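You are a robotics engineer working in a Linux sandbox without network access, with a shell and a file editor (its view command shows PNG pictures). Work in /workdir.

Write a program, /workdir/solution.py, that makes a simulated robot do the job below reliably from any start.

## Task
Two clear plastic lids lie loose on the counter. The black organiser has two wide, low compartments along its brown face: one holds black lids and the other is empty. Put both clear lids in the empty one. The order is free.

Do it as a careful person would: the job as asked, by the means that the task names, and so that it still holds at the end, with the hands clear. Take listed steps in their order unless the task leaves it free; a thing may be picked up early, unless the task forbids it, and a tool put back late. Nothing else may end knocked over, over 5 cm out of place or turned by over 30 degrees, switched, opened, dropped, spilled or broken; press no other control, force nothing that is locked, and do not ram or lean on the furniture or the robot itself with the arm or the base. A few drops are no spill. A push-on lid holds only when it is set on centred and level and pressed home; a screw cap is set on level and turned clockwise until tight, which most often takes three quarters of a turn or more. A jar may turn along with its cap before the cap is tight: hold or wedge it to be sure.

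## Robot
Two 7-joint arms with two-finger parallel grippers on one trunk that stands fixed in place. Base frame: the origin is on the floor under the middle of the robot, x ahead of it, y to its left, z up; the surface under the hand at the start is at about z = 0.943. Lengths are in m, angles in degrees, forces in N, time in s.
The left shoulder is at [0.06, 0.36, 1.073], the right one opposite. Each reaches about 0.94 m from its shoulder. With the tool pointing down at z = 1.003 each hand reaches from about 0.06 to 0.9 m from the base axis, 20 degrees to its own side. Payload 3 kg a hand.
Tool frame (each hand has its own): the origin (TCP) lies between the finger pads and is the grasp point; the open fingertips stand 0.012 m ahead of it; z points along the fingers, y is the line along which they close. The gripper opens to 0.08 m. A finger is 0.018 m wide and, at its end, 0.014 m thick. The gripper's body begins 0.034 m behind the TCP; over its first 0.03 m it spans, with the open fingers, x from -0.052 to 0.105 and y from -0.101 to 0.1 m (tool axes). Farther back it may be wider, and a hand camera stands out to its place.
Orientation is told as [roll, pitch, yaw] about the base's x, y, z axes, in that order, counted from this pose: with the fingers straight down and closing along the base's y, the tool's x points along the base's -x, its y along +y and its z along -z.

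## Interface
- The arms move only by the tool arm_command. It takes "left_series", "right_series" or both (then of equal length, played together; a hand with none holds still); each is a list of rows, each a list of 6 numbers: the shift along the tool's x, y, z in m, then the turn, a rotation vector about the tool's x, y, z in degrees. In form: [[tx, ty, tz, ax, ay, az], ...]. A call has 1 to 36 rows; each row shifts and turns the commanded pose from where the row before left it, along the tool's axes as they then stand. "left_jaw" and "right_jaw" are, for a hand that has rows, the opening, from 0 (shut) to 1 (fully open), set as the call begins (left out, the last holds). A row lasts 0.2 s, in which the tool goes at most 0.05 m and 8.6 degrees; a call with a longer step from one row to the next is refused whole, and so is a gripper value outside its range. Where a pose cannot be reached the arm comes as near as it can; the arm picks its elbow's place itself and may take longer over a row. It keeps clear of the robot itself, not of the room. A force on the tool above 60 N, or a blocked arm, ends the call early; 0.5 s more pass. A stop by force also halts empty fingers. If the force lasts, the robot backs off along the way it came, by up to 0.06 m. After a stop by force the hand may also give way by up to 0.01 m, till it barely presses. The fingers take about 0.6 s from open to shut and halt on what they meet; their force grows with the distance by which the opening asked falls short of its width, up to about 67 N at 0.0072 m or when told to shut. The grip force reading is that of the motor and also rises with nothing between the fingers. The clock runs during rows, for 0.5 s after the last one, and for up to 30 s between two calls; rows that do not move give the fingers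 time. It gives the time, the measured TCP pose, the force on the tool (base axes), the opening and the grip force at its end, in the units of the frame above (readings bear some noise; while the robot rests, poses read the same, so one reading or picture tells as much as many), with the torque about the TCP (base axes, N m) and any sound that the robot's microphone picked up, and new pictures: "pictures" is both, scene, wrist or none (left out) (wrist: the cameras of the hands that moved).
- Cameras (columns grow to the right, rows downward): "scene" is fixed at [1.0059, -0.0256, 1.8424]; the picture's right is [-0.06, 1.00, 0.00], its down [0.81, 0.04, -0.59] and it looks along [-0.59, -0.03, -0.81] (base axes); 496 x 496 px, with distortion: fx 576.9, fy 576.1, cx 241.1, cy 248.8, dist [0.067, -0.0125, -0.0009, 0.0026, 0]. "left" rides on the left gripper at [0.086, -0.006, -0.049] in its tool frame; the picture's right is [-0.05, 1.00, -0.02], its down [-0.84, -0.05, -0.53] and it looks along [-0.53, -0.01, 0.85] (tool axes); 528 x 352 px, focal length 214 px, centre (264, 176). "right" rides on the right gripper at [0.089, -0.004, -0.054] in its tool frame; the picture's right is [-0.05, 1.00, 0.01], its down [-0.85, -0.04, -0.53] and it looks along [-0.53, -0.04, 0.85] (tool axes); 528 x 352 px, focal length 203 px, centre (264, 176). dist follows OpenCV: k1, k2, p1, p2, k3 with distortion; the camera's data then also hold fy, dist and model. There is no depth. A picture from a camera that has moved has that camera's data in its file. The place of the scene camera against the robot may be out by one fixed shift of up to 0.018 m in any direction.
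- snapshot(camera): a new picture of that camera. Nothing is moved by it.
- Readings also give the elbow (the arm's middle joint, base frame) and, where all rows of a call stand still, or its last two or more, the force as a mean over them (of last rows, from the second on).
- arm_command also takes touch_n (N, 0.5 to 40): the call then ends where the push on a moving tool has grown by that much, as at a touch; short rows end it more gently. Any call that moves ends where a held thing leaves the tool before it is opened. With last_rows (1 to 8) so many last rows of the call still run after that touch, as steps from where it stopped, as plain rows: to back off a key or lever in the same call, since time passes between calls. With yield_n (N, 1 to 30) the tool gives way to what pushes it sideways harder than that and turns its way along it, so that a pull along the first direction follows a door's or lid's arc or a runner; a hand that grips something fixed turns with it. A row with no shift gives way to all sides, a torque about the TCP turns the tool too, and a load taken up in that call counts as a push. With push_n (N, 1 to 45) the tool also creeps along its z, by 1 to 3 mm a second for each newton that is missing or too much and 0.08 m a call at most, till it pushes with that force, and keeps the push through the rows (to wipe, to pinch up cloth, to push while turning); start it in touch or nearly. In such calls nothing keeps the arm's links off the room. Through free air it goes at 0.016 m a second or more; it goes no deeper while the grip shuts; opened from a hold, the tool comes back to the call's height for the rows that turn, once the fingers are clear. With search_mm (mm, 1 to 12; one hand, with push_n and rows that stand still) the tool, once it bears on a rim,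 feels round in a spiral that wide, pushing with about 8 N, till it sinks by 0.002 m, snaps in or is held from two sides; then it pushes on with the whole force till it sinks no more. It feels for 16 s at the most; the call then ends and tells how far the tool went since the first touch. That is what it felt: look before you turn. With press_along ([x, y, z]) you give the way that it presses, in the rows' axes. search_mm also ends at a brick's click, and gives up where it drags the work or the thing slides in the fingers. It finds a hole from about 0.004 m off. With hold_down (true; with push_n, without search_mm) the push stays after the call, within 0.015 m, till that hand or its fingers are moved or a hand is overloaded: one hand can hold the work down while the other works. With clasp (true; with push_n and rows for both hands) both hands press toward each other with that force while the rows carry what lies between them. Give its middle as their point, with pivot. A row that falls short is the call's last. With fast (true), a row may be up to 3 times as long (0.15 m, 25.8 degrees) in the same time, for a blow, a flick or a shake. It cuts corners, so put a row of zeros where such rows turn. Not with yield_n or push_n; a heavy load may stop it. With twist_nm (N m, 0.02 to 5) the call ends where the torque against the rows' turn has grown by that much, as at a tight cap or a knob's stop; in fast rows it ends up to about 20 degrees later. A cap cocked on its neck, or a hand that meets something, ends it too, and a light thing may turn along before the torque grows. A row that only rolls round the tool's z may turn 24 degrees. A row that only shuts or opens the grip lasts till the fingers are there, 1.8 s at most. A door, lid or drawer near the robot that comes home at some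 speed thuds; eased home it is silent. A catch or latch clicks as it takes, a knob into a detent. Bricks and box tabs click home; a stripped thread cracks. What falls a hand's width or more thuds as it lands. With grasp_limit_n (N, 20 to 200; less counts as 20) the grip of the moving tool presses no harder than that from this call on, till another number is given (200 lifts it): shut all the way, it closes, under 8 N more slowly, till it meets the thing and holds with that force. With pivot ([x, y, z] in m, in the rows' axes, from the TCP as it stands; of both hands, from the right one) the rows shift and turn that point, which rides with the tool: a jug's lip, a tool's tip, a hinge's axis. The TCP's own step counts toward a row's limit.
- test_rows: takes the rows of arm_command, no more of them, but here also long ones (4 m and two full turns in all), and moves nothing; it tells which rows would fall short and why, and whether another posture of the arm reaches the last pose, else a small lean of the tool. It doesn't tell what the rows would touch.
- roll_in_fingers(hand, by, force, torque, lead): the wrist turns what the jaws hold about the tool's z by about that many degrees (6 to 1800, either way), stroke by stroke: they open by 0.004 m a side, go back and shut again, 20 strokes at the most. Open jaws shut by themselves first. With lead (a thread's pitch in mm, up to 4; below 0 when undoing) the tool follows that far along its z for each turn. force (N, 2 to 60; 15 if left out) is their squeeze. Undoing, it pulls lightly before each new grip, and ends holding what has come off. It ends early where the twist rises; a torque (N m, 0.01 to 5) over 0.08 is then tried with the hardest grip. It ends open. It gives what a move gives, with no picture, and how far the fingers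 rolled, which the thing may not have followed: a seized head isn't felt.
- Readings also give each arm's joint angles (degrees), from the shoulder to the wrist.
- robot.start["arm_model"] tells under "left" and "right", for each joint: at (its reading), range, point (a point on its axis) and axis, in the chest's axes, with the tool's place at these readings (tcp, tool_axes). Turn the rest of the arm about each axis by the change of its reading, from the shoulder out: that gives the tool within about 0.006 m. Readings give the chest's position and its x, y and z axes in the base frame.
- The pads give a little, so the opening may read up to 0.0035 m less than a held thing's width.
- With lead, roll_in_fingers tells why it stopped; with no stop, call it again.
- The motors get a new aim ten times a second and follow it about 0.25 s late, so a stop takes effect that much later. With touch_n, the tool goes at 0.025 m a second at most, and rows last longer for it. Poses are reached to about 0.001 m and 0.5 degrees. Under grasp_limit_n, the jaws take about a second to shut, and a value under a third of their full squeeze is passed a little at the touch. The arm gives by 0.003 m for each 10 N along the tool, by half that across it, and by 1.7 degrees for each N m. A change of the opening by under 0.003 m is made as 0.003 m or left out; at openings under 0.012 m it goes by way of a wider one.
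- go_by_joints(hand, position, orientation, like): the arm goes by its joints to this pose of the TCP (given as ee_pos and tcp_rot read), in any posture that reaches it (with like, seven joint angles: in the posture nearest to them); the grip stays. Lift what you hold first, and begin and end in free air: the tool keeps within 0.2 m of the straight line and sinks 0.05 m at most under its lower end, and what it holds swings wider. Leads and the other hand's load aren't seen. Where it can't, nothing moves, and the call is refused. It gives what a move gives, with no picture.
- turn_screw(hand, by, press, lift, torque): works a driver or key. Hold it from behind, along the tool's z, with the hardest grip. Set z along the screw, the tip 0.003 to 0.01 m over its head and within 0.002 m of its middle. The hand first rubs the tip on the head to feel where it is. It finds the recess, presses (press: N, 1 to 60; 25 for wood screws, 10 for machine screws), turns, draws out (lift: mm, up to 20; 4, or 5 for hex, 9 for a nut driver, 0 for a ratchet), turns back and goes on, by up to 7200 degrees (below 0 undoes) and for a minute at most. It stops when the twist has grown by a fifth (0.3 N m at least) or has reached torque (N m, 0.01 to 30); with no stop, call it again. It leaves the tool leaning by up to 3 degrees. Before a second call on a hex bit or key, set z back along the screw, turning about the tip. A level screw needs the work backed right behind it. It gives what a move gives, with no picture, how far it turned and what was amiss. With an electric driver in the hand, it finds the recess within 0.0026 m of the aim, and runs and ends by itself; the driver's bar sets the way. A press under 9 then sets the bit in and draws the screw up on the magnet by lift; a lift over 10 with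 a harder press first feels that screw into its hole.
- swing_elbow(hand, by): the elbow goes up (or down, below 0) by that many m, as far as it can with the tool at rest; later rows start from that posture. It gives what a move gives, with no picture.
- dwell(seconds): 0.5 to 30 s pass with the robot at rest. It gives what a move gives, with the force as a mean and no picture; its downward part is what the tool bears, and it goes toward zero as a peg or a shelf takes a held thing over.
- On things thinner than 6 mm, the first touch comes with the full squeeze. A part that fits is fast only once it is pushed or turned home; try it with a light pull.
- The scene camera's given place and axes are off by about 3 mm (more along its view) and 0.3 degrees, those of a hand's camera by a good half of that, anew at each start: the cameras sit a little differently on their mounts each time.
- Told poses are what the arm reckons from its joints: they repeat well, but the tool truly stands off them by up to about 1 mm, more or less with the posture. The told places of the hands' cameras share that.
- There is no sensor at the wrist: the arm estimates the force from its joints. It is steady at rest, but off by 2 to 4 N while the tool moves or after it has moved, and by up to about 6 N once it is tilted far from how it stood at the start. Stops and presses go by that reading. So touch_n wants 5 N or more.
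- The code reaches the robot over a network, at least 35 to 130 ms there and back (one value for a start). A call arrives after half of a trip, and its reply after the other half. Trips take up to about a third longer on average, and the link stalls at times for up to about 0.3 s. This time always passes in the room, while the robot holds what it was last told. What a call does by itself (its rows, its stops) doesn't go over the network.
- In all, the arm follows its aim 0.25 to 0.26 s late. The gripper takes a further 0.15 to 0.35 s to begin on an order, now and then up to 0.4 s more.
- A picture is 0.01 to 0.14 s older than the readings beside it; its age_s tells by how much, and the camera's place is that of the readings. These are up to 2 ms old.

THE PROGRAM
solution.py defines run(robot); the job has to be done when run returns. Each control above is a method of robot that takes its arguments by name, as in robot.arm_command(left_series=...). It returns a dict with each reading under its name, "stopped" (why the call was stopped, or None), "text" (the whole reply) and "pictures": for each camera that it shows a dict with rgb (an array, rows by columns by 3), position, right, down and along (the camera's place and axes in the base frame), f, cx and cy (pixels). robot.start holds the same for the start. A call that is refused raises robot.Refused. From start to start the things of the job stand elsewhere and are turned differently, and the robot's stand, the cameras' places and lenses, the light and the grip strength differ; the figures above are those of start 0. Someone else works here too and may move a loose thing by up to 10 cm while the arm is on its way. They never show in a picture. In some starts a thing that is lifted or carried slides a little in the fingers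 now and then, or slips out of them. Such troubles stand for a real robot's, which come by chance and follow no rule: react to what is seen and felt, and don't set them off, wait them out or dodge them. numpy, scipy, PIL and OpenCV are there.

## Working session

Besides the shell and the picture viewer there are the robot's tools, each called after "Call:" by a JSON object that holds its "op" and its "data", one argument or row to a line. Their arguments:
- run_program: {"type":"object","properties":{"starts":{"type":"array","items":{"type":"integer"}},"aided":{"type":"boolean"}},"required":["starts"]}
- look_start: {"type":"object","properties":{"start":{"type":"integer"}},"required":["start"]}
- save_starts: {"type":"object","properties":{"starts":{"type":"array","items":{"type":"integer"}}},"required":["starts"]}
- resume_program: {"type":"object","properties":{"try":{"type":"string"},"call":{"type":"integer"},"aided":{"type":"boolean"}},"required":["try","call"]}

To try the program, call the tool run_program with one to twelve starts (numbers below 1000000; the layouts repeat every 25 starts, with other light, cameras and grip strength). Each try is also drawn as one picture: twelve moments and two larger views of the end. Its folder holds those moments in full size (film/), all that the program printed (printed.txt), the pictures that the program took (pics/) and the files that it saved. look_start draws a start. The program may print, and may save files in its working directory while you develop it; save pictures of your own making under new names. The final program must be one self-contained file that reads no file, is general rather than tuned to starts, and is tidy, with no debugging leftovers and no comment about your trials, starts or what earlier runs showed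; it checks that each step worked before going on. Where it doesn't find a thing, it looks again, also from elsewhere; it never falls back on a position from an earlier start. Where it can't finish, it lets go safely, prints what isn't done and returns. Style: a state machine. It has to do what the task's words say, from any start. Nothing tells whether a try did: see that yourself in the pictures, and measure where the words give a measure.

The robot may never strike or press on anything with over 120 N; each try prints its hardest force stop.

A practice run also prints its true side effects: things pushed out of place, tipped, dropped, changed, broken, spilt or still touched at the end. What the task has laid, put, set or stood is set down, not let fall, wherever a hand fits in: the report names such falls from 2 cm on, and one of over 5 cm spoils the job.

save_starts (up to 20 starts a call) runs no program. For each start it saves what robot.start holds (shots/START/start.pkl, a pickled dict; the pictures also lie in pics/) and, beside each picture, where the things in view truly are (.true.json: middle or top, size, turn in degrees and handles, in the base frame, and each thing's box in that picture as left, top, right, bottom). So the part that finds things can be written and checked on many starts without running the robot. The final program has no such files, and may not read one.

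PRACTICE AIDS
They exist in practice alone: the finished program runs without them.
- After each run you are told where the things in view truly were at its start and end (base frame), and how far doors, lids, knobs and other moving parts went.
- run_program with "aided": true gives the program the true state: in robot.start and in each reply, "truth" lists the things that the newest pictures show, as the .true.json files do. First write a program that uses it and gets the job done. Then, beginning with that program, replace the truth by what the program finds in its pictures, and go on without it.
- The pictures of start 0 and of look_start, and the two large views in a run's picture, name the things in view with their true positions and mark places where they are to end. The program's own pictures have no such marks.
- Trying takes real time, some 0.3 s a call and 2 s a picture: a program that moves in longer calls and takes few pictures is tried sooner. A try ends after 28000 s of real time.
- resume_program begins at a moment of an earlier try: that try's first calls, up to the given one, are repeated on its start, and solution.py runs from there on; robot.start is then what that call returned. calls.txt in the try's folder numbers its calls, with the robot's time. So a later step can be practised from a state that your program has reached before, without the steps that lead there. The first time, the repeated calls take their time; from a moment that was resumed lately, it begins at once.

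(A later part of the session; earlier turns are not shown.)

```bash
cd /workdir && sed -n 830,1214p solution.py
```

```text
    def standing_pose(self, hand, slope, floor, least_depth=0.0):
        """The least strained tool pose at which a held lid stands just inside the compartment's front wall."""
        depth = max(WALL + 0.006 + (FACE_HEIGHT - floor - 0.002) / np.tan(np.radians(slope)), least_depth)
        options = []
        for skew in range(-21, 22, 3):
            axes = pinch_axes(hand, self.organiser.yaw + skew, slope)
            u, _, h = self.organiser.local(self.bay(depth, floor + 0.002) - axes @ held_foot(hand))
            excess = max(stretch(hand, self.bay(u, h), axes) - LONGEST_STRETCH, 0)
            options.append(Placing(self.bay(u, h), axes, self.organiser.yaw + skew, abs(skew) + 3000 * excess))
        return min(options, key=lambda option: option.strain)

    def placing(self):
        """The standing pose for the held lid: on the compartment's floor, or on the lid that lies there."""
        if self.pile is None:
            return self.standing_pose(self.arm.hand, STEEP, WALL)
        depth = np.clip(self.organiser.local(self.pile)[0] - 0.012, 0.058, 0.066)
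        return self.standing_pose(self.arm.hand, SHALLOW, WALL + LID_HEIGHT, depth)

    def placing_hands(self):
        """The hands that reach into the compartment best."""
        strain = {hand: self.standing_pose(hand, STEEP, WALL).strain for hand in SIDE}
        return [hand for hand in SIDE if strain[hand] <= min(strain.values())]

    def overhanging(self):
        """A lid that lies ready at the edge and the hand to take it, or None."""
        for lid, hand in itertools.product(self.lids, self.placing_hands()):
            inset, along, _ = self.edge.local(lid.place)
            if inset < EDGE_INSET + 0.0045 and PINCH_PLACES[0] - 0.02 < -SIDE[hand] * along < PINCH_PLACES[-1] + 0.02:
                return lid, hand
        return None

    def remember(self, lid):
        """Notes a lid; if it lies where the fingers left it, their measure counts as much as the camera's."""
        if self.steered_to is not None and apart(lid.place, self.steered_to) < CAMERA_ERROR:
            lid = lid._replace(place=(lid.place + self.steered_to) / 2)
        self.lids.append(lid)

    def forget(self, lid):
        self.lids = [other for other in self.lids if other is not lid]

    def look_again(self, lid, guess):
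        """Drops a lid's known place and looks for it around a guess."""
        self.forget(lid)
        self.guesses.insert(0, guess)
        return self.locate

    def still_there(self, lid, span):
        """Whether the newest picture shows the lid; a doubt that a closer look has cleared is not raised again."""
        seen = fit_lid([self.arm.view()], lid.place, span, [lid.upturned])
        if seen.score > LID_STILL_THERE and apart(seen.place, lid.place) < 0.005:
            return True
        cleared = self.doubted is not None and apart(self.doubted, lid.place) < 0.003
        self.doubted = lid.place
        return cleared

    def holding(self):
        if self.arm.width < HELD_WIDTH[0]:
            self.way_back = None
        return self.way_back is not None

    def check_hold(self):
        if not self.holding():
            raise Interrupted("the lid is no longer in the fingers")

    def sight_organiser(self):
        """The organiser as the newest picture shows it, or None."""
        views = [self.arm.view()]
        return refit_organiser(views, self.organiser) or find_organiser(views, self.edge.origin[2])

    def displaced(self, organiser):
        """Whether the compartment of this organiser lies well away from its known place."""
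        return apart(organiser.world([0, self.empty_side * BAY_OFFSET, 0]), self.bay(0, 0)) > 0.02

    # ------------------------------------------------------------ states

    def survey(self):
        """Looks over the counter with both hands' cameras, from other places each time."""
        if self.empty_surveys >= MOST_EMPTY_SURVEYS:
            return None
        shift = np.array(SURVEY_SHIFTS[self.empty_surveys])
        self.empty_surveys += 1
        replies = []
        for x, y, pitch in SURVEY_POSES:
            poses = {hand: (shift + [x, y * side, SURVEY_HEIGHT], turn("y", pitch) @ DOWN)
                     for hand, side in SIDE.items()}
            rows = {hand + "_series": arm.rows([poses[hand]]) for hand, arm in self.arms.items()}
            count = max(map(len, rows.values())) + 1
            replies.append(self.robot.arm_command(
                pictures="wrist", **{name: part + [[0.0] * 6] * (count - len(part)) for name, part in rows.items()}))
            for hand, arm in self.arms.items():
                arm.arrive(replies[-1], *poses[hand])
        for hand, arm in self.arms.items():
            arm.parked = True
            if not self.measured:
                arm.shift = camera_shift([View(reply, hand, np.zeros(3)) for reply in replies])
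        views = [View(reply, hand, arm.shift) for reply in replies for hand, arm in self.arms.items()]
        if self.measured:
            organiser = find_organiser(views[:2], self.edge.origin[2])
        else:
            organiser = find_organiser(views[:2], ROUGH_COUNTER_Z, 0.024)
        if organiser is None:
            return self.survey
        self.organiser = organiser
        if not self.measured:
            self.empty_side = find_empty_side(views[:2], organiser)
            self.edge = find_edge(views[2:4], organiser.origin[2])
            if self.edge is None or self.empty_side is None:
                return self.survey
        self.counter = CounterMap(views, self.edge, organiser)
        self.lids, self.guesses = [], list(self.counter.candidates)
        self.counter.note_lids(self.guesses[:LID_COUNT - self.stowed])
        return self.locate if self.measured else self.measure

    def measure(self):
        """Confirms the counter's height and its edge by light touches."""
        arm, seen, height = self.arm, self.edge, np.inf
        axes = seen.axes @ DOWN
        for spot in self.free_spots():
            if height > spot[2] + CAMERA_ERROR:     # a high touch may have been on an unseen thing
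                arm.follow(self.route(arm, spot + 0.045 * UP, axes), opening=0)
                if not arm.feel(spot - 0.012 * UP):
                    raise Interrupted("the counter is not at the height where it was seen")
                height = min(height, arm.position[2] - FINGERTIP)
        touches = []
        for side in (1, -1):
            along = max(side * np.array([0.09, 0.05, 0.14]),
                        key=lambda v: min([0.09] + [apart(seen.world([0, v, 0]), lid) for lid in self.guesses]))
            outside = np.append(seen.world([-0.03, along, 0])[:2], height - 0.002)
            arm.follow([(arm.position + 0.05 * UP, axes), (outside + 0.045 * UP, axes)])
            if arm.feel(outside) or not arm.feel(outside + 0.04 * seen.ahead):
                raise Interrupted("the counter's edge was not felt where it was seen")
            touches.append(arm.position + FINGER_HALF_WIDTH * seen.ahead)
            arm.move(outside, axes)
        arm.move(arm.position + 0.05 * UP)
        if max(abs(seen.local(touch)[0]) for touch in touches) > 0.009:
            raise Interrupted("the counter's edge was not felt where it was seen")
        line = touches[0] - touches[1]
        self.edge = Frame([*np.mean(touches, 0)[:2], height], np.degrees(np.arctan2(-line[0], line[1])))
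        self.organiser.origin[2] = height
        self.guesses = [np.append(guess[:2], height) for guess in self.guesses]
        self.measured, self.empty_surveys = True, 0
        return self.locate if abs(height - seen.origin[2]) < CAMERA_ERROR else self.recover

    def locate(self):
        """Looks at likely places from close by until every lid that is still out is known."""
        wanted = LID_COUNT - self.stowed
        if len(self.lids) >= wanted or not self.guesses:
            return self.choose if self.lids else self.survey
        guess = self.guesses.pop(0)
        if any(apart(guess, place) < 0.05 for place in self.places):
            return self.locate
        arm, axes = self.use(self.hands_for(guess)[0]), self.edge.axes @ DOWN
        self.unwind(arm, axes)
        inset, along, _ = self.edge.local(guess)
        for back, aside in ((0.045, 0), (0, 0.05)):
            position = self.edge.world([max(inset - back, 0.03), along + aside * arm.side, 0.14])
            while stretch(arm.hand, position, axes) > LONGEST_STRETCH - 0.01 and position[0] > 0.3:
                position[0] -= 0.01
            arm.attempt(self.route(arm, position, axes), opening=FULL_OPENING, look=True)
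            if arm.reply["stopped"]:
                raise Interrupted(arm.reply["stopped"])
            found = [lid for lid in find_lids_near(arm.view(), guess, 0.22)
                     if organiser_gap(self.organiser, lid.place) > 0.02]
            fresh = [lid for lid in found if all(apart(lid.place, place) > 0.07 for place in self.places)]
            if fresh and apart(fresh[0].place, guess) > 0.05:
                self.guesses.insert(0, fresh[0].place)
                break
            if fresh:
                self.remember(fresh[0])
                self.empty_surveys = 0
                break
        return self.locate

    def choose(self):
        return self.pinch if self.overhanging() else self.slide

    def slide(self):
        """Pushes a lid one stretch of its way to the edge."""
        goals = [(self.edge.world([EDGE_INSET, -SIDE[hand] * along, 0]), PINCH_PLACES[-1] - along)
                 for hand in self.placing_hands() for along in PINCH_PLACES]
        planner = SlidePlanner(self.counter, self.edge, self.organiser, self.empty_side, goals, self.barred)
        slide = planner.first_slide(self.places)
        if slide is None:
            print("There is no free way to slide a lid to the edge.")
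            return None
        for hand in filter(slide.within_reach, self.hands_for(slide.start)):
            arm = self.use(hand)
            self.unwind(arm, slide.axes)
            approach = self.route(arm, slide.first + 0.06 * UP, slide.axes)
            if arm.can_follow(approach + [(slide.first, slide.axes), (slide.last, slide.axes)]):
                break
        else:
            self.barred.append(slide)
            return self.slide
        lid = min(self.lids, key=lambda lid: apart(lid.place, slide.start))
        arm.follow(approach, opening=slide.stance.opening, rest=3, look=True)
        if not self.still_there(lid, 0.01):
            return self.look_again(lid, lid.place)
        arm.move(slide.first + 0.025 * UP, step=0.012)
        lowered = arm.attempt([(slide.first, slide.axes)], step=0.005, touch_n=TOUCH_N, look=slide.stance is CRADLE)
        if not lowered:
            self.barred.append(slide)
        if not lowered or slide.stance is CRADLE and not self.still_there(lid, 0.005):
            return self.look_again(lid, lid.place)
        if slide.length > 0.04:
            arm.move(slide.last - 0.02 * slide.way, step=0.011)
        arm.follow([(slide.last, slide.axes)] * 2 + [(slide.last - 0.008 * slide.way, slide.axes)], step=0.004)
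        self.doubted, self.steered_to = None, slide.end if slide.stance is CRADLE else None
        return self.look_again(lid, slide.end)

    def pinch(self):
        """Takes the overhanging part of a lid by its faces and lifts it a little."""
        lid, hand = self.overhanging()
        arm, level = self.use(hand), pinch_axes(hand, self.edge.yaw, 0)
        inset, along, _ = self.edge.local(lid.place)
        arm.move(np.maximum(arm.position, [-9, -9, lid.place[2] + 0.24]), opening=PINCH_OPENING)
        arm.swing(self.edge.world([-0.04, along, 0.22]), level, LEVEL_POSTURE)
        arm.move(self.edge.world([-0.005, along, 0.11]), pinch_axes(hand, self.edge.yaw, 50), look=True)
        if not self.still_there(lid, 0.008):
            self.park(arm)
            return self.look_again(lid, lid.place)
        arm.move(self.edge.world([-0.065, along, 0.085]), level)
        height = LID_HEIGHT - PINCH_HEIGHT if lid.upturned else PINCH_HEIGHT
        roll = arm.roll_over() if lid.upturned else 0
        axes = level @ turn("z", roll)
        inside = self.edge.world([min(inset - PINCH_RADIUS, -FINGERTIP - 0.002), along, height])
        arm.move(self.edge.world([-0.065, along, height]), axes, step=0.02)
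        self.steered_to = None
        arm.move(inside, axes, step=0.005, touch_n=TOUCH_N)
        arm.grip(0, rest=14, grasp_limit_n=20)
        lifted = HELD_WIDTH[0] < arm.width and arm.attempt([(inside + 0.008 * UP, axes)], step=0.004, rest=2)
        if not (lifted and HELD_WIDTH[0] < arm.width < HELD_WIDTH[1]):
            arm.attempt([(inside, axes)], step=0.004)
            arm.grip(PINCH_OPENING, grasp_limit_n=200)
            raise Interrupted("the lid was not pinched properly")
        self.forget(lid)
        self.way_back = [(self.edge.world([0.07, along, 0.1]), pinch_axes(hand, self.edge.yaw, 45)),
                         (self.edge.world([0.012, along, 0.04]), level),
                         (self.edge.world([EDGE_INSET - PINCH_RADIUS, along, PINCH_HEIGHT + 0.008]), level),
                         (self.edge.world([EDGE_INSET - PINCH_RADIUS, along, PINCH_HEIGHT]), level)]
        if roll:
            arm.move(self.edge.world([0.005, along, 0.075]), axes, step=0.008)
            arm.roll_over([-roll])
        return self.lift

    def lift(self):
        """Brings the lid in low over the counter and bends the wrist well down."""
        arm = self.arm
        arm.follow(self.way_back[1::-1], step=0.008)
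        self.check_hold()
        arm.move(arm.position + 0.012 * UP, pinch_axes(arm.hand, self.edge.yaw, CARRYING))
        return self.carry

    def carry(self):
        """Takes the lid to the front of the compartment and measures the organiser from there."""
        arm = self.arm
        arm.move(self.bay(-0.1, 0.115), pinch_axes(arm.hand, self.placing().yaw, CARRYING), step=0.018, look=True)
        self.check_hold()
        organiser = self.sight_organiser()
        if organiser is None:
            raise Interrupted("the organiser is not where it was seen")
        displaced, self.organiser = self.displaced(organiser), organiser
        return self.carry if displaced else self.stand

    def stand(self):
        """Stands the lid in the compartment, just inside the front wall."""
        arm, self.nudges = self.arm, 0
        self.leaning = 0.02, self.empty_side * BAY_OFFSET, STEEP if self.pile is None else SHALLOW
        position, axes, _, _ = self.placing()
        above = position + 0.045 * UP - 0.025 * self.organiser.ahead
        way_in = [(self.bay(-0.07, 0.15), arm.axes), (above + 0.02 * UP - 0.015 * self.organiser.ahead, axes)]
        arm.follow(way_in + [(above, axes)], step=0.012, look=True)
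        if not self.holding():
            return self.inspect
        organiser = self.sight_organiser()
        if organiser is not None and self.displaced(organiser):
            arm.follow(way_in[::-1], step=0.012)
            self.organiser = organiser
            return self.carry
        arm.attempt([(position, axes)], step=0.005, touch_n=TOUCH_N)
        if not self.holding():
            return self.inspect
        if np.linalg.norm(arm.position - position) > 0.012:
            raise Interrupted("the lid did not go down into the compartment")
        return self.release

    def release(self):
        """Lets the lid lean on the wall, ducks out from under its rim, and feels whether the fingers are empty."""
        arm, (position, axes, _, _) = self.arm, self.placing()
        arm.attempt([(arm.position, axes)], opening=0.068, rest=4, grasp_limit_n=200)
        way_out = self.bay(0, 0.07), self.bay(-0.026, 0.074), position - 0.048 * axes[:, 2]
        arm.attempt([(place, axes) for place in way_out], step=0.006, opening=FULL_OPENING)
        arm.grip(0, rest=8, grasp_limit_n=20)
        if not self.holding():
            return self.flatten
        self.nudges += 1
        if self.nudges > MOST_BLIND_NUDGES:
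            raise Interrupted("the lid keeps coming out with the fingers")
        arm.feel(position)
        return self.release

    def stroke(self):
        """(u, v, h, slope) of the shut fingers on the way that lets the leaning lid slide down."""
        middle = self.empty_side * BAY_OFFSET
        u, v, slope = self.leaning
        if abs(v - middle) > 0.02:      # on a side wall: sweep it inward over the wall's top
            outer = (v - middle) * self.empty_side > 0
            beyond, h = middle + np.sign(v - middle) * 0.087, FACE_HEIGHT + 0.017 + (0.57 if outer else 0.3) * u
            return [(u, beyond, 0.15, 70), (u, beyond, h, 70), (u, v, h, 70), (u - 0.02, v, 0.15, 70)]
        if slope > SHALLOW:             # steep: press its top down to unload its foot, then along itself
            first = [(-0.017, 0.11, STEEP), (-0.022, 0.087, STEEP), (-0.008, 0.061, STEEP)]
        else:                           # shallow: carry its rim through the notch on the fingers' back
            first = [(-0.05, 0.095, STEEP), (-0.05, 0.06, 62), (-0.022, 0.06, 62), (0, 0.065, 62),
                     (-0.028, 0.065, STEEP), (-0.02, 0.061, STEEP)]
        return [(u, middle, h, slope) for u, h, slope in first + [(0.025, 0.061, STEEP), (-0.005, 0.09, STEEP)]]

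    def flatten(self):
        """Eases the leaning lid down with the shut fingers."""
        arm, yaw, poses = self.arm, self.placing().yaw, []
        self.nudges += 1
        for *place, slope in self.stroke():
            position = self.organiser.world(place)
            while slope > FLATTEST and stretch(arm.hand, position, pinch_axes(arm.hand, yaw, slope)) > LONGEST_STRETCH:
                slope -= 1
            poses.append((position, pinch_axes(arm.hand, yaw, slope)))
        arm.attempt(poses[:1], step=0.02, opening=0, rest=4)
        if not arm.attempt(poses[1:], step=0.003, touch_n=2 * TOUCH_N):
            arm.attempt(poses[-1:], step=0.008)
        return self.inspect

    def inspect(self):
        """Looks whether one more lid lies in the compartment, and has it pushed again if it still leans."""
        arm = self.arm
        arm.attempt([(self.bay(-0.03, 0.17), pinch_axes(arm.hand, self.placing().yaw, STEEP))], step=0.015)
        arm.attempt([(arm.position, arm.axes)], opening=FULL_OPENING, rest=4, look=True, grasp_limit_n=200)
        view = arm.view()
        leaning = find_leaning(view, self.organiser, self.empty_side)
        lid = fit_lid([view], self.bay(0.076, WALL), 0.03, layer="bright_lines")
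        overlaps = np.linspace(lid.place, self.bay(0.05, WALL), 4, endpoint=False)
        thickness = max(haze(view, place, self.bay(0.125, 0.07)) for place in overlaps)
        if lid.score > LID_SEEN and thickness > 1.2 * self.pile_haze and not leaning:
            self.pile, self.pile_haze = lid.place, thickness
            self.stowed, self.setbacks = self.stowed + 1, 0
        elif self.nudges < (MOST_NUDGES if leaning else MOST_BLIND_NUDGES):
            self.leaning = leaning or self.leaning
            return self.flatten
        self.park(arm)
        return None if self.stowed == LID_COUNT else self.locate

    def recover(self):
        """Frees the hand and starts afresh from a survey."""
        self.setbacks += 1
        if self.setbacks > MOST_SETBACKS:
            return None
        self.let_go()
        return self.survey

    def let_go(self):
        """Lays a held lid back where it was taken, draws the hand back and parks it."""
        arm = self.arm
        if self.holding():
            if organiser_gap(self.organiser, arm.position) < 0.06:
                arm.attempt([(arm.position + 0.04 * UP - 0.02 * self.organiser.ahead, arm.axes),
                             (self.bay(-0.09, 0.15), arm.axes)], step=0.008)
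            arm.attempt(self.way_back[:-1], step=0.008)
            arm.attempt(self.way_back[-1:], step=0.004, touch_n=TOUCH_N)
            arm.attempt([(arm.position, arm.axes)], opening=PINCH_OPENING, rest=4, grasp_limit_n=200)
            self.way_back = None
        if self.edge is not None and not arm.parked:
            arm.attempt([(arm.position - 0.055 * arm.axes[:, 2], arm.axes)], step=0.008)
            self.park(arm)

    def finish(self):
        try:
            self.let_go()
        except (Interrupted, self.robot.Refused) as trouble:
            print(f"The {self.arm.hand} hand could not be parked: {trouble}")
        if self.stowed == LID_COUNT:
            print("Done: both clear lids lie in the compartment that was empty.")
        else:
            print(f"Not done: {LID_COUNT - self.stowed} of {LID_COUNT} clear lids not seen lying in the compartment.")


def run(robot):
    Job(robot).run()
```

```bash
cd /workdir && python3 - <<'E'
import ast,re
src=open('solution.py').read()
t=ast.parse(src)
names=set()
for n in ast.walk(t):
    if isinstance(n,(ast.FunctionDef,ast.ClassDef)): names.add(n.name)
    if isinstance(n,ast.Name) and isinstance(n.ctx,ast.Store): names.add(n.id)
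    if isinstance(n,ast.Attribute) and isinstance(n.ctx,ast.Store): names.add(n.attr)
for n in sorted(names):
    if len(re.findall(r'\b'+n+r'\b',src))<2: print('unused',n)
print([w for w in ('truth','open(','pickle','imwrite','debug') if w in src])
E
cmp main.py solution.py && echo same
```

```text
[]
same
```

Call:
{"op": "run_program", "data": {
  "starts": [400,401,402,403,404,405,406,407,408,409,410,411]
}}

```text
start 400: the program ran to its end; ended at 286 s after 106 calls; force stops 0; side effects: none; picture: runs/059_start400/film.png
truly, at the start (base frame, m): clear lid middle [0.563, -0.234, 0.952], turned -61.0 degrees; organiser front left bay top [0.733, -0.016, 0.947], turned -99.0 degrees; clear lid middle [0.571, 0.155, 0.952], turned 103.0 degrees; black lid middle [0.698, -0.155, 1.035], turned -122.0 degrees; black lid middle [0.698, -0.155, 1.027], turned 92.0 degrees; black lid middle [0.698, -0.155, 1.019], turned -9.0 degrees; black lid middle [0.698, -0.155, 1.011], turned 137.0 degrees; black lid middle [0.698, -0.154, 1.003], turned -32.0 degrees; black lid middle [0.698, -0.154, 0.995], turned 2.0 degrees; black lid middle [0.698, -0.154, 0.987], turned 81.0 degrees; black lid middle [0.698, -0.154, 0.979], turned -88.0 degrees
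truly, at the end (base frame, m): clear lid middle [0.715, -0.014, 0.964], turned -53.0 degrees; organiser front left bay top [0.733, -0.016, 0.947], turned -99.0 degrees; clear lid middle [0.724, -0.014, 0.956], turned 101.0 degrees; clear plastic cup middle [0.502, -0.564, 0.995], turned -129.0 degrees; clear plastic cup middle [0.392, -0.66, 0.995], turned -14.0 degrees; clear plastic cup middle [0.56, -0.728, 0.995], turned -89.0 degrees
truly, parts that move: top counter chest drawer slides from 0 (shut) to 475 (open) mm: 0 at the start, 0 to 0 on the way, 0 at the end; second counter chest drawer slides from 0 (shut) to 475 (open) mm: 0 at the start, 0 to 0 on the way, 0 at the end
Done: both clear lids lie in the compartment that was empty.

start 401: the program ran to its end; ended at 271 s after 96 calls; force stops 0; side effects: none; picture: runs/059_start401/film.png
truly, at the start (base frame, m): clear lid middle [0.488, -0.219, 0.955], turned -150.0 degrees; organiser front left bay top [0.904, -0.013, 0.949], turned -88.0 degrees; clear lid middle [0.555, -0.068, 0.955], turned -176.0 degrees
truly, at the end (base frame, m): clear lid middle [0.885, -0.012, 0.968], turned -142.0 degrees; organiser front left bay top [0.904, -0.013, 0.949], turned -88.0 degrees; clear lid middle [0.897, -0.011, 0.959], turned -162.0 degrees; clear plastic cup middle [0.455, -0.691, 0.998], turned -21.0 degrees; clear plastic cup middle [0.612, -0.595, 0.998], turned -132.0 degrees
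truly, parts that move: top counter chest drawer slides from 0 (shut) to 475 (open) mm: 0 at the start, 0 to 0 on the way, 0 at the end; second counter chest drawer slides from 0 (shut) to 475 (open) mm: 0 at the start, 0 to 0 on the way, 0 at the end
Done: both clear lids lie in the compartment that was empty.

start 402: the program ran to its end; ended at 300 s after 116 calls; force stops 0; side effects: none; picture: runs/059_start402/film.png
truly, at the start (base frame, m): clear lid middle [0.558, -0.168, 0.951], turned -172.0 degrees; organiser front left bay top [0.762, 0.025, 0.945], turned -95.0 degrees; clear lid middle [0.557, 0.119, 0.951], turned 57.0 degrees
truly, at the end (base frame, m): clear lid middle [0.742, 0.026, 0.966], turned -173.0 degrees; organiser front left bay top [0.762, 0.025, 0.945], turned -95.0 degrees; clear lid middle [0.777, 0.019, 0.955], turned 60.0 degrees; clear plastic cup middle [0.437, -0.644, 0.994], turned -39.0 degrees; clear plastic cup middle [0.565, -0.526, 0.994], turned -106.0 degrees; clear plastic cup middle [0.629, -0.643, 0.994], turned -74.0 degrees
truly, parts that move: top counter chest drawer slides from 0 (shut) to 475 (open) mm: 0 at the start, 0 to 0 on the way, 0 at the end; second counter chest drawer slides from 0 (shut) to 475 (open) mm: 0 at the start, 0 to 0 on the way, 0 at the end
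Done: both clear lids lie in the compartment that was empty.

start 403: the program ran to its end; ended at 292 s after 107 calls; force stops 0; side effects: none; picture: runs/059_start403/film.png
truly, at the start (base frame, m): clear lid middle [0.648, -0.084, 0.957], turned 88.0 degrees; organiser front left bay top [0.87, 0.189, 0.951], turned -81.0 degrees; clear lid middle [0.588, 0.107, 0.957], turned -29.0 degrees
truly, at the end (base frame, m): clear lid middle [0.852, 0.186, 0.972], turned 107.0 degrees; organiser front left bay top [0.87, 0.189, 0.951], turned -81.0 degrees; clear lid middle [0.873, 0.196, 0.961], turned -39.0 degrees; clear plastic cup middle [0.479, -0.617, 1.0], turned -63.0 degrees; clear plastic cup middle [0.586, -0.467, 1.0], turned -43.0 degrees; lid middle [0.671, -0.747, 1.157], turned -90.0 degrees
truly, parts that move: top counter chest drawer slides from 0 (shut) to 475 (open) mm: 0 at the start, 0 to 0 on the way, 0 at the end; second counter chest drawer slides from 0 (shut) to 475 (open) mm: 0 at the start, 0 to 0 on the way, 0 at the end
Done: both clear lids lie in the compartment that was empty.

start 404: the program ran to its end; ended at 281 s after 103 calls; force stops 0; side effects: none; picture: runs/059_start404/film.png
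truly, at the start (base frame, m): clear lid middle [0.638, -0.023, 0.946], turned -123.0 degrees; organiser front left bay top [0.878, 0.122, 0.94], turned -85.0 degrees; clear lid middle [0.655, 0.116, 0.946], turned -60.0 degrees
truly, at the end (base frame, m): clear lid middle [0.873, 0.126, 0.95], turned -115.0 degrees; organiser front left bay top [0.878, 0.122, 0.94], turned -85.0 degrees; clear lid middle [0.859, 0.122, 0.959], turned -63.0 degrees; clear plastic cup middle [0.523, -0.642, 0.989], turned 7.0 degrees; clear plastic cup middle [0.668, -0.543, 0.989], turned -98.0 degrees
truly, parts that move: top counter chest drawer slides from 0 (shut) to 475 (open) mm: 0 at the start, 0 to 0 on the way, 0 at the end; second counter chest drawer slides from 0 (shut) to 475 (open) mm: 0 at the start, 0 to 0 on the way, 0 at the end
Done: both clear lids lie in the compartment that was empty.

start 405: the program ran to its end; ended at 238 s after 90 calls; force stops 0; side effects: none; picture: runs/059_start405/film.png
truly, at the start (base frame, m): clear lid middle [0.527, -0.186, 0.954], turned -31.0 degrees; organiser front left bay top [0.692, -0.029, 0.948], turned -92.0 degrees; clear lid middle [0.38, 0.078, 0.954], turned -90.0 degrees
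truly, at the end (base frame, m): clear lid middle [0.671, -0.012, 0.969], turned -11.0 degrees; organiser front left bay top [0.692, -0.029, 0.948], turned -92.0 degrees; clear lid middle [0.696, -0.021, 0.958], turned -90.0 degrees; clear plastic cup middle [0.48, -0.634, 0.997], turned -71.0 degrees; clear plastic cup middle [0.583, -0.564, 0.997], turned -80.0 degrees
truly, parts that move: top counter chest drawer slides from 0 (shut) to 475 (open) mm: 0 at the start, 0 to 0 on the way, 0 at the end; second counter chest drawer slides from 0 (shut) to 475 (open) mm: 0 at the start, 0 to 0 on the way, 0 at the end
Done: both clear lids lie in the compartment that was empty.

start 406: the program ran to its end; ended at 259 s after 92 calls; force stops 0; side effects: none; picture: runs/059_start406/film.png
truly, at the start (base frame, m): clear lid middle [0.552, -0.22, 0.95], turned 52.0 degrees; organiser front left bay top [0.873, 0.114, 0.944], turned -105.0 degrees; clear lid middle [0.562, 0.146, 0.95], turned 83.0 degrees
truly, at the end (base frame, m): clear lid middle [0.891, 0.107, 0.954], turned 39.0 degrees; organiser front left bay top [0.873, 0.114, 0.944], turned -105.0 degrees; clear lid middle [0.855, 0.121, 0.965], turned 61.0 degrees; clear plastic cup middle [0.503, -0.547, 0.993], turned 17.0 degrees; clear plastic cup middle [0.669, -0.424, 0.993], turned -105.0 degrees
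truly, parts that move: top counter chest drawer slides from 0 (shut) to 475 (open) mm: 0 at the start, 0 to 0 on the way, 0 at the end; second counter chest drawer slides from 0 (shut) to 475 (open) mm: 0 at the start, 0 to 0 on the way, 0 at the end
Done: both clear lids lie in the compartment that was empty.

start 407: the program ran to its end; ended at 247 s after 93 calls; force stops 0; side effects: none; picture: runs/059_start407/film.png
truly, at the start (base frame, m): clear lid middle [0.505, -0.051, 0.947], turned -23.0 degrees; organiser front left bay top [0.671, 0.092, 0.941], turned -80.0 degrees; clear lid middle [0.508, 0.309, 0.947], turned -131.0 degrees
truly, at the end (base frame, m): clear lid middle [0.657, 0.092, 0.951], turned -20.0 degrees; organiser front left bay top [0.671, 0.092, 0.941], turned -80.0 degrees; clear lid middle [0.656, 0.092, 0.956], turned -127.0 degrees; clear plastic cup middle [0.553, -0.561, 0.99], turned -41.0 degrees; paper cup middle [0.584, 0.625, 0.983], turned -39.0 degrees; clear plastic cup middle [0.696, -0.415, 0.99], turned -47.0 degrees
truly, parts that move: second counter chest drawer slides from 0 (shut) to 475 (open) mm: 0 at the start, 0 to 0 on the way, 0 at the end; top counter chest drawer slides from 0 (shut) to 475 (open) mm: 0 at the start, 0 to 0 on the way, 0 at the end
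Done: both clear lids lie in the compartment that was empty.

start 408: the program ran to its end; ended at 277 s after 104 calls; force stops 0; side effects: none; picture: runs/059_start408/film.png
truly, at the start (base frame, m): clear lid middle [0.559, -0.036, 0.943], turned -68.0 degrees; organiser front left bay top [0.821, 0.2, 0.938], turned -90.0 degrees; clear lid middle [0.647, 0.149, 0.943], turned -40.0 degrees
truly, at the end (base frame, m): clear lid middle [0.813, 0.2, 0.947], turned -66.0 degrees; organiser front left bay top [0.821, 0.2, 0.938], turned -90.0 degrees; clear lid middle [0.804, 0.205, 0.956], turned -52.0 degrees; clear plastic cup middle [0.507, -0.666, 0.987], turned -55.0 degrees; clear plastic cup middle [0.676, -0.498, 0.987], turned -85.0 degrees
truly, parts that move: top counter chest drawer slides from 0 (shut) to 475 (open) mm: 0 at the start, 0 to 0 on the way, 0 at the end; second counter chest drawer slides from 0 (shut) to 475 (open) mm: 0 at the start, 0 to 0 on the way, 0 at the end
Done: both clear lids lie in the compartment that was empty.

start 409: the program ran to its end; ended at 272 s after 95 calls; force stops 0; side effects: none; picture: runs/059_start409/film.png
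truly, at the start (base frame, m): clear lid middle [0.621, 0.144, 0.941], turned 1.0 degrees; organiser front left bay top [0.855, 0.127, 0.936], turned -108.0 degrees; clear lid middle [0.623, 0.262, 0.941], turned -162.0 degrees; black lid middle [0.799, -0.006, 1.024], turned -131.0 degrees; black lid middle [0.799, -0.005, 1.016], turned 83.0 degrees
truly, at the end (base frame, m): clear lid middle [0.865, 0.122, 0.945], turned -16.0 degrees; organiser front left bay top [0.855, 0.127, 0.936], turned -108.0 degrees; clear lid middle [0.837, 0.133, 0.956], turned 174.0 degrees; clear plastic cup middle [0.478, -0.54, 0.984], turned -57.0 degrees; clear plastic cup middle [0.579, -0.486, 0.984], turned -64.0 degrees; lid middle [0.645, -0.723, 1.142], turned -89.0 degrees; clear plastic cup middle [0.655, -0.572, 0.984], turned -40.0 degrees
truly, parts that move: second counter chest drawer slides from 0 (shut) to 475 (open) mm: 0 at the start, 0 to 0 on the way, 0 at the end; top counter chest drawer slides from 0 (shut) to 475 (open) mm: 0 at the start, 0 to 0 on the way, 0 at the end
Done: both clear lids lie in the compartment that was empty.

start 410: the program ran to its end; ended at 254 s after 93 calls; force stops 0; side effects: none; picture: runs/059_start410/film.png
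truly, at the start (base frame, m): clear lid middle [0.568, -0.024, 0.947], turned 136.0 degrees; organiser front left bay top [0.733, 0.075, 0.941], turned -73.0 degrees; clear lid middle [0.46, 0.256, 0.947], turned 81.0 degrees
truly, at the end (base frame, m): clear lid middle [0.731, 0.069, 0.951], turned 138.0 degrees; clear lid middle [0.712, 0.073, 0.962], turned 75.0 degrees; clear plastic cup middle [0.474, -0.591, 0.99], turned -56.0 degrees; clear plastic cup middle [0.6, -0.423, 0.99], turned -90.0 degrees; clear plastic cup middle [0.649, -0.607, 0.99], turned -1.0 degrees
truly, parts that move: second counter chest drawer slides from 0 (shut) to 475 (open) mm: 0 at the start, 0 to 0 on the way, 0 at the end; top counter chest drawer slides from 0 (shut) to 475 (open) mm: 0 at the start, 0 to 0 on the way, 0 at the end
Done: both clear lids lie in the compartment that was empty.

start 411: the program ran to its end; ended at 269 s after 95 calls; force stops 0; side effects: none; picture: runs/059_start411/film.png
truly, at the start (base frame, m): clear lid middle [0.568, 0.02, 0.944], turned -82.0 degrees; organiser front left bay top [0.908, 0.043, 0.939], turned -115.0 degrees; clear lid middle [0.767, 0.191, 0.944], turned -58.0 degrees; black lid middle [0.837, -0.082, 1.028], turned -138.0 degrees; black lid middle [0.837, -0.082, 1.02], turned 76.0 degrees; black lid middle [0.837, -0.081, 1.011], turned -25.0 degrees
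truly, at the end (base frame, m): clear lid middle [0.917, 0.045, 0.948], turned -102.0 degrees; organiser front left bay top [0.908, 0.043, 0.939], turned -115.0 degrees; clear lid middle [0.89, 0.053, 0.96], turned -81.0 degrees; clear plastic cup middle [0.522, -0.582, 0.988], turned -152.0 degrees; clear plastic cup middle [0.449, -0.696, 0.988], turned -33.0 degrees
truly, parts that move: top counter chest drawer slides from 0 (shut) to 475 (open) mm: 0 at the start, 0 to 0 on the way, 0 at the end; second counter chest drawer slides from 0 (shut) to 475 (open) mm: 0 at the start, 0 to 0 on the way, 0 at the end
Done: both clear lids lie in the compartment that was empty.
```

Call:
{"op": "run_program", "data": {
  "starts": [412,413,414,415,416,417,418,419,420,421,422,423]
}}

```text
start 412: the program ran to its end; ended at 294 s after 111 calls; force stops 0; side effects: none; picture: runs/060_start412/film.png
truly, at the start (base frame, m): clear lid middle [0.63, -0.21, 0.955], turned 34.0 degrees; organiser front left bay top [0.848, -0.062, 0.95], turned -82.0 degrees; clear lid middle [0.701, -0.053, 0.955], turned 170.0 degrees
truly, at the end (base frame, m): clear lid middle [0.877, -0.057, 0.959], turned 44.0 degrees; organiser front left bay top [0.848, -0.062, 0.95], turned -82.0 degrees; clear lid middle [0.836, -0.062, 0.97], turned 176.0 degrees; clear plastic cup middle [0.569, -0.676, 0.998], turned 10.0 degrees; clear plastic cup middle [0.653, -0.574, 0.998], turned -139.0 degrees; paper cup middle [0.685, 0.483, 0.992], turned -44.0 degrees
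truly, parts that move: top counter chest drawer slides from 0 (shut) to 475 (open) mm: 0 at the start, 0 to 0 on the way, 0 at the end; second counter chest drawer slides from 0 (shut) to 475 (open) mm: 0 at the start, 0 to 0 on the way, 0 at the end
Done: both clear lids lie in the compartment that was empty.

start 413: the program ran to its end; ended at 318 s after 111 calls; force stops 0; side effects: none; picture: runs/060_start413/film.png
truly, at the start (base frame, m): clear lid middle [0.335, -0.129, 0.944], turned -88.0 degrees; organiser front left bay top [0.642, 0.024, 0.938], turned -94.0 degrees; clear lid middle [0.327, 0.135, 0.944], turned -100.0 degrees; black lid middle [0.621, -0.119, 1.027], turned -116.0 degrees; black lid middle [0.621, -0.118, 1.019], turned 98.0 degrees; black lid middle [0.621, -0.118, 1.011], turned -4.0 degrees; paper cup middle [0.758, -0.126, 1.105], turned -12.0 degrees; black lid middle [0.621, -0.118, 1.003], turned 143.0 degrees; black lid middle [0.621, -0.118, 0.995], turned -26.0 degrees; black lid middle [0.621, -0.117, 0.987], turned 8.0 degrees; black lid middle [0.621, -0.117, 0.979], turned 86.0 degrees; black lid middle [0.621, -0.117, 0.971], turned -83.0 degrees; paper cup middle [0.765, -0.021, 1.105], turned 169.0 degrees; paper cup middle [0.765, -0.021, 1.096], turned -168.0 degrees; black lid middle [0.621, -0.117, 0.963], turned -139.0 degrees; black lid middle [0.621, -0.117, 0.955], turned -15.0 degrees
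truly, at the end (base frame, m): clear lid middle [0.63, 0.027, 0.948], turned -97.0 degrees; organiser front left bay top [0.642, 0.024, 0.938], turned -94.0 degrees; clear lid middle [0.629, 0.027, 0.953], turned -104.0 degrees; clear plastic cup middle [0.452, -0.588, 0.987], turned 5.0 degrees; clear plastic cup middle [0.551, -0.503, 0.987], turned -62.0 degrees; lid middle [0.623, -0.765, 1.144], turned -88.0 degrees; clear plastic cup middle [0.616, -0.644, 0.987], turned -59.0 degrees; paper cup middle [0.572, 0.57, 0.98], turned -51.0 degrees
truly, parts that move: top counter chest drawer slides from 0 (shut) to 475 (open) mm: 0 at the start, 0 to 0 on the way, 0 at the end; second counter chest drawer slides from 0 (shut) to 475 (open) mm: 0 at the start, 0 to 0 on the way, 0 at the end
Not done: 1 of 2 clear lids not seen lying in the compartment.

start 414: the program ran to its end; ended at 277 s after 99 calls; force stops 0; side effects: none; picture: runs/060_start414/film.png
truly, at the start (base frame, m): clear lid middle [0.624, -0.011, 0.952], turned -5.0 degrees; organiser front left bay top [0.834, -0.079, 0.947], turned -81.0 degrees; clear lid middle [0.694, 0.205, 0.952], turned -102.0 degrees
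truly, at the end (base frame, m): clear lid middle [0.827, -0.078, 0.956], turned 19.0 degrees; organiser front left bay top [0.834, -0.079, 0.947], turned -81.0 degrees; clear lid middle [0.816, -0.078, 0.965], turned -92.0 degrees; clear plastic cup middle [0.582, -0.55, 0.995], turned -58.0 degrees; clear plastic cup middle [0.461, -0.675, 0.995], turned -64.0 degrees
truly, parts that move: top counter chest drawer slides from 0 (shut) to 475 (open) mm: 0 at the start, 0 to 0 on the way, 0 at the end; second counter chest drawer slides from 0 (shut) to 475 (open) mm: 0 at the start, 0 to 0 on the way, 0 at the end
Done: both clear lids lie in the compartment that was empty.

start 415: the program ran to its end; ended at 274 s after 99 calls; force stops 0; side effects: none; picture: runs/060_start415/film.png
truly, at the start (base frame, m): clear lid middle [0.671, 0.001, 0.95], turned 10.0 degrees; organiser front left bay top [0.862, 0.164, 0.944], turned -78.0 degrees; clear lid middle [0.565, 0.226, 0.95], turned -59.0 degrees
truly, at the end (base frame, m): clear lid middle [0.877, 0.165, 0.954], turned 27.0 degrees; organiser front left bay top [0.862, 0.164, 0.944], turned -78.0 degrees; clear lid middle [0.843, 0.162, 0.965], turned -50.0 degrees; clear plastic cup middle [0.533, -0.617, 0.993], turned -10.0 degrees; clear plastic cup middle [0.605, -0.491, 0.993], turned -41.0 degrees; paper cup middle [0.652, 0.512, 0.986], turned -42.0 degrees
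truly, parts that move: top counter chest drawer slides from 0 (shut) to 475 (open) mm: 0 at the start, 0 to 0 on the way, 0 at the end; second counter chest drawer slides from 0 (shut) to 475 (open) mm: 0 at the start, 0 to 0 on the way, 0 at the end
Done: both clear lids lie in the compartment that was empty.

start 416: the program ran to its end; ended at 309 s after 105 calls; force stops 0; side effects: none; picture: runs/060_start416/film.png
truly, at the start (base frame, m): clear lid middle [0.611, -0.369, 0.946], turned 57.0 degrees; organiser front left bay top [0.839, -0.117, 0.94], turned -105.0 degrees; clear lid middle [0.632, 0.113, 0.946], turned 119.0 degrees; black lid middle [0.79, -0.253, 1.029], turned -128.0 degrees; black lid middle [0.79, -0.252, 1.021], turned 86.0 degrees; clear plastic cup middle [0.605, -0.534, 0.989], turned -49.0 degrees; black lid middle [0.79, -0.252, 1.013], turned -15.0 degrees
truly, at the end (base frame, m): clear lid middle [0.817, -0.117, 0.961], turned 42.0 degrees; organiser front left bay top [0.839, -0.117, 0.94], turned -105.0 degrees; clear lid middle [0.841, -0.113, 0.95], turned 108.0 degrees; clear plastic cup middle [0.605, -0.534, 0.989], turned -49.0 degrees; clear plastic cup middle [0.477, -0.696, 0.989], turned -56.0 degrees
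truly, parts that move: top counter chest drawer slides from 0 (shut) to 475 (open) mm: 0 at the start, 0 to 0 on the way, 0 at the end; second counter chest drawer slides from 0 (shut) to 475 (open) mm: 0 at the start, 0 to 0 on the way, 0 at the end
Done: both clear lids lie in the compartment that was empty.

start 417: the program ran to its end; ended at 272 s after 105 calls; force stops 0; side effects: none; picture: runs/060_start417/film.png
truly, at the start (base frame, m): clear lid middle [0.646, -0.269, 0.941], turned -46.0 degrees; organiser front left bay top [0.881, -0.02, 0.935], turned -72.0 degrees; clear lid middle [0.69, 0.159, 0.941], turned 134.0 degrees; clear plastic cup middle [0.662, -0.443, 0.984], turned -146.0 degrees; clear plastic cup middle [0.693, -0.612, 0.984], turned -63.0 degrees; clear plastic cup middle [0.531, -0.633, 0.984], turned -37.0 degrees
truly, at the end (base frame, m): clear lid middle [0.863, -0.025, 0.956], turned -29.0 degrees; organiser front left bay top [0.881, -0.02, 0.935], turned -72.0 degrees; clear lid middle [0.883, -0.016, 0.945], turned 155.0 degrees; clear plastic cup middle [0.531, -0.633, 0.984], turned -37.0 degrees; clear plastic cup middle [0.662, -0.443, 0.984], turned -146.0 degrees
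truly, parts that move: top counter chest drawer slides from 0 (shut) to 475 (open) mm: 0 at the start, 0 to 0 on the way, 0 at the end; second counter chest drawer slides from 0 (shut) to 475 (open) mm: 0 at the start, 0 to 0 on the way, 0 at the end
Done: both clear lids lie in the compartment that was empty.

start 418: the program ran to its end; ended at 273 s after 96 calls; force stops 0; side effects: none; picture: runs/060_start418/film.png
truly, at the start (base frame, m): clear lid middle [0.629, -0.226, 0.954], turned -59.0 degrees; organiser front left bay top [0.94, -0.055, 0.948], turned -110.0 degrees; clear lid middle [0.778, -0.036, 0.954], turned 53.0 degrees; clear plastic cup middle [0.6, -0.589, 0.997], turned -75.0 degrees
truly, at the end (base frame, m): clear lid middle [0.936, -0.051, 0.958], turned -92.0 degrees; organiser front left bay top [0.94, -0.055, 0.948], turned -110.0 degrees; clear lid middle [0.924, -0.046, 0.966], turned 37.0 degrees; clear plastic cup middle [0.6, -0.589, 0.997], turned -75.0 degrees; clear plastic cup middle [0.472, -0.719, 0.997], turned 2.0 degrees
truly, parts that move: top counter chest drawer slides from 0 (shut) to 475 (open) mm: 0 at the start, 0 to 0 on the way, 0 at the end; second counter chest drawer slides from 0 (shut) to 475 (open) mm: 0 at the start, 0 to 0 on the way, 0 at the end
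Done: both clear lids lie in the compartment that was empty.

start 419: the program ran to its end; ended at 268 s after 91 calls; force stops 0; side effects: none; picture: runs/060_start419/film.png
truly, at the start (base frame, m): clear lid middle [0.585, 0.003, 0.958], turned 63.0 degrees; organiser front left bay top [0.809, 0.213, 0.953], turned -105.0 degrees; clear lid middle [0.558, 0.292, 0.958], turned -46.0 degrees
truly, at the end (base frame, m): clear lid middle [0.831, 0.219, 0.962], turned 79.0 degrees; organiser front left bay top [0.809, 0.213, 0.953], turned -105.0 degrees; clear lid middle [0.789, 0.225, 0.973], turned -69.0 degrees; clear plastic cup middle [0.482, -0.609, 1.002], turned 6.0 degrees; paper cup middle [0.557, 0.588, 0.995], turned -97.0 degrees; clear plastic cup middle [0.631, -0.475, 1.002], turned -125.0 degrees; clear plastic cup middle [0.602, -0.587, 1.002], turned -107.0 degrees; lid middle [0.628, -0.743, 1.159], turned -88.0 degrees
truly, parts that move: top counter chest drawer slides from 0 (shut) to 475 (open) mm: 0 at the start, 0 to 0 on the way, 0 at the end; second counter chest drawer slides from 0 (shut) to 475 (open) mm: 0 at the start, 0 to 0 on the way, 0 at the end
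Done: both clear lids lie in the compartment that was empty.

start 420: the program ran to its end; ended at 247 s after 92 calls; force stops 0; side effects: none; picture: runs/060_start420/film.png
truly, at the start (base frame, m): clear lid middle [0.509, 0.029, 0.943], turned -144.0 degrees; organiser front left bay top [0.644, 0.085, 0.938], turned -79.0 degrees; clear lid middle [0.343, 0.186, 0.943], turned -75.0 degrees
truly, at the end (base frame, m): clear lid middle [0.623, 0.086, 0.957], turned -136.0 degrees; organiser front left bay top [0.644, 0.085, 0.938], turned -79.0 degrees; clear lid middle [0.639, 0.089, 0.947], turned -67.0 degrees; clear plastic cup middle [0.55, -0.577, 0.986], turned -27.0 degrees; clear plastic cup middle [0.639, -0.438, 0.986], turned -91.0 degrees; paper cup middle [0.604, 0.606, 0.98], turned -96.0 degrees
truly, parts that move: top counter chest drawer slides from 0 (shut) to 475 (open) mm: 0 at the start, 0 to 0 on the way, 0 at the end; second counter chest drawer slides from 0 (shut) to 475 (open) mm: 0 at the start, 0 to 0 on the way, 0 at the end
Done: both clear lids lie in the compartment that was empty.

start 421: the program ran to its end; ended at 283 s after 104 calls; force stops 0; side effects: none; picture: runs/060_start421/film.png
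truly, at the start (base frame, m): clear lid middle [0.666, -0.193, 0.946], turned -157.0 degrees; organiser front left bay top [0.818, -0.089, 0.94], turned -69.0 degrees; clear lid middle [0.622, -0.032, 0.946], turned -78.0 degrees
truly, at the end (base frame, m): clear lid middle [0.798, -0.094, 0.961], turned -126.0 degrees; organiser front left bay top [0.818, -0.089, 0.94], turned -69.0 degrees; clear lid middle [0.841, -0.078, 0.95], turned -90.0 degrees; paper cup middle [0.561, 0.55, 0.983], turned -43.0 degrees; clear plastic cup middle [0.595, -0.493, 0.989], turned -71.0 degrees; clear plastic cup middle [0.536, -0.649, 0.989], turned -15.0 degrees; paper cup middle [0.584, 0.667, 0.983], turned -15.0 degrees; clear plastic cup middle [0.679, -0.586, 0.989], turned -53.0 degrees
truly, parts that move: top counter chest drawer slides from 0 (shut) to 475 (open) mm: 0 at the start, 0 to 0 on the way, 0 at the end; second counter chest drawer slides from 0 (shut) to 475 (open) mm: 0 at the start, 0 to 0 on the way, 0 at the end
Done: both clear lids lie in the compartment that was empty.

start 422: the program ran to its end; ended at 263 s after 97 calls; force stops 0; side effects: none; picture: runs/060_start422/film.png
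truly, at the start (base frame, m): clear lid middle [0.521, -0.154, 0.949], turned 150.0 degrees; organiser front left bay top [0.776, 0.131, 0.944], turned -88.0 degrees; clear lid middle [0.489, 0.246, 0.949], turned -6.0 degrees; black lid middle [0.769, -0.013, 1.033], turned -111.0 degrees; black lid middle [0.769, -0.013, 1.025], turned 103.0 degrees; black lid middle [0.769, -0.013, 1.016], turned 2.0 degrees; black lid middle [0.769, -0.012, 1.008], turned 148.0 degrees
truly, at the end (base frame, m): clear lid middle [0.774, 0.131, 0.953], turned 140.0 degrees; clear lid middle [0.753, 0.133, 0.964], turned -9.0 degrees; clear plastic cup middle [0.494, -0.565, 0.993], turned 35.0 degrees; clear plastic cup middle [0.632, -0.405, 0.993], turned -103.0 degrees; paper cup middle [0.601, 0.626, 0.986], turned -80.0 degrees
truly, parts that move: top counter chest drawer slides from 0 (shut) to 475 (open) mm: 0 at the start, 0 to 0 on the way, 0 at the end; second counter chest drawer slides from 0 (shut) to 475 (open) mm: 0 at the start, 0 to 0 on the way, 0 at the end
Done: both clear lids lie in the compartment that was empty.

start 423: the program ran to its end; ended at 286 s after 99 calls; force stops 0; side effects: none; picture: runs/060_start423/film.png
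truly, at the start (base frame, m): clear lid middle [0.591, -0.273, 0.944], turned 43.0 degrees; organiser front left bay top [0.854, -0.076, 0.938], turned -108.0 degrees; clear lid middle [0.611, 0.088, 0.944], turned 154.0 degrees
truly, at the end (base frame, m): clear lid middle [0.844, -0.067, 0.955], turned 37.0 degrees; organiser front left bay top [0.854, -0.076, 0.938], turned -108.0 degrees; clear lid middle [0.849, -0.072, 0.948], turned 133.0 degrees; clear plastic cup middle [0.41, -0.591, 0.987], turned -69.0 degrees; clear plastic cup middle [0.578, -0.577, 0.987], turned -104.0 degrees; clear plastic cup middle [0.531, -0.703, 0.987], turned -73.0 degrees; lid middle [0.6, -0.807, 1.144], turned -77.0 degrees; paper cup middle [0.626, 0.655, 0.98], turned -43.0 degrees
truly, parts that move: top counter chest drawer slides from 0 (shut) to 475 (open) mm: 0 at the start, 0 to 0 on the way, 0 at the end; second counter chest drawer slides from 0 (shut) to 475 (open) mm: 0 at the start, 0 to 0 on the way, 0 at the end
Done: both clear lids lie in the compartment that was empty.
```

```bash
cd /workdir && ls runs/059_start406 runs/059_start406/pics runs/059_start406/film | head -80; cat runs/059_start4*/printed.txt
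```

```text
runs/059_start406:
calls.txt
film
film.png
pics
printed.txt
solution.py

runs/059_start406/film:
00_0s.png
01_21s.png
02_36s.png
03_55s.png
04_76s.png
05_91s.png
06_109s.png
07_130s.png
08_161s.png
09_197s.png
10_226s.png
11_259s.png

runs/059_start406/pics:
000_left.json
000_left.png
000_right.json
000_right.png
000_scene.json
000_scene.png
001_left.json
001_left.png
001_right.json
001_right.png
002_left.json
002_left.png
002_right.json
002_right.png
003_left.json
003_left.png
003_right.json
003_right.png
019_left.json
019_left.png
023_right.json
023_right.png
026_right.json
026_right.png
027_right.json
027_right.png
029_right.json
029_right.png
031_right.json
031_right.png
034_right.json
034_right.png
038_right.json
038_right.png
045_left.json
045_left.png
056_left.json
056_left.png
058_left.json
058_left.png
070_left.json
070_left.png
075_left.json
075_left.png
078_left.json
078_left.png
081_left.json
081_left.png
084_left.json
084_left.png
086_left.json
086_left.png
090_left.json
090_left.png
094_left.json
094_left.png
103_left.json
Done: both clear lids lie in the compartment that was empty.
Done: both clear lids lie in the compartment that was empty.
Done: both clear lids lie in the compartment that was empty.
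Done: both clear lids lie in the compartment that was empty.
Done: both clear lids lie in the compartment that was empty.
Done: both clear lids lie in the compartment that was empty.
Done: both clear lids lie in the compartment that was empty.
Done: both clear lids lie in the compartment that was empty.
Done: both clear lids lie in the compartment that was empty.
Done: both clear lids lie in the compartment that was empty.
Done: both clear lids lie in the compartment that was empty.
Done: both clear lids lie in the compartment that was empty.
```

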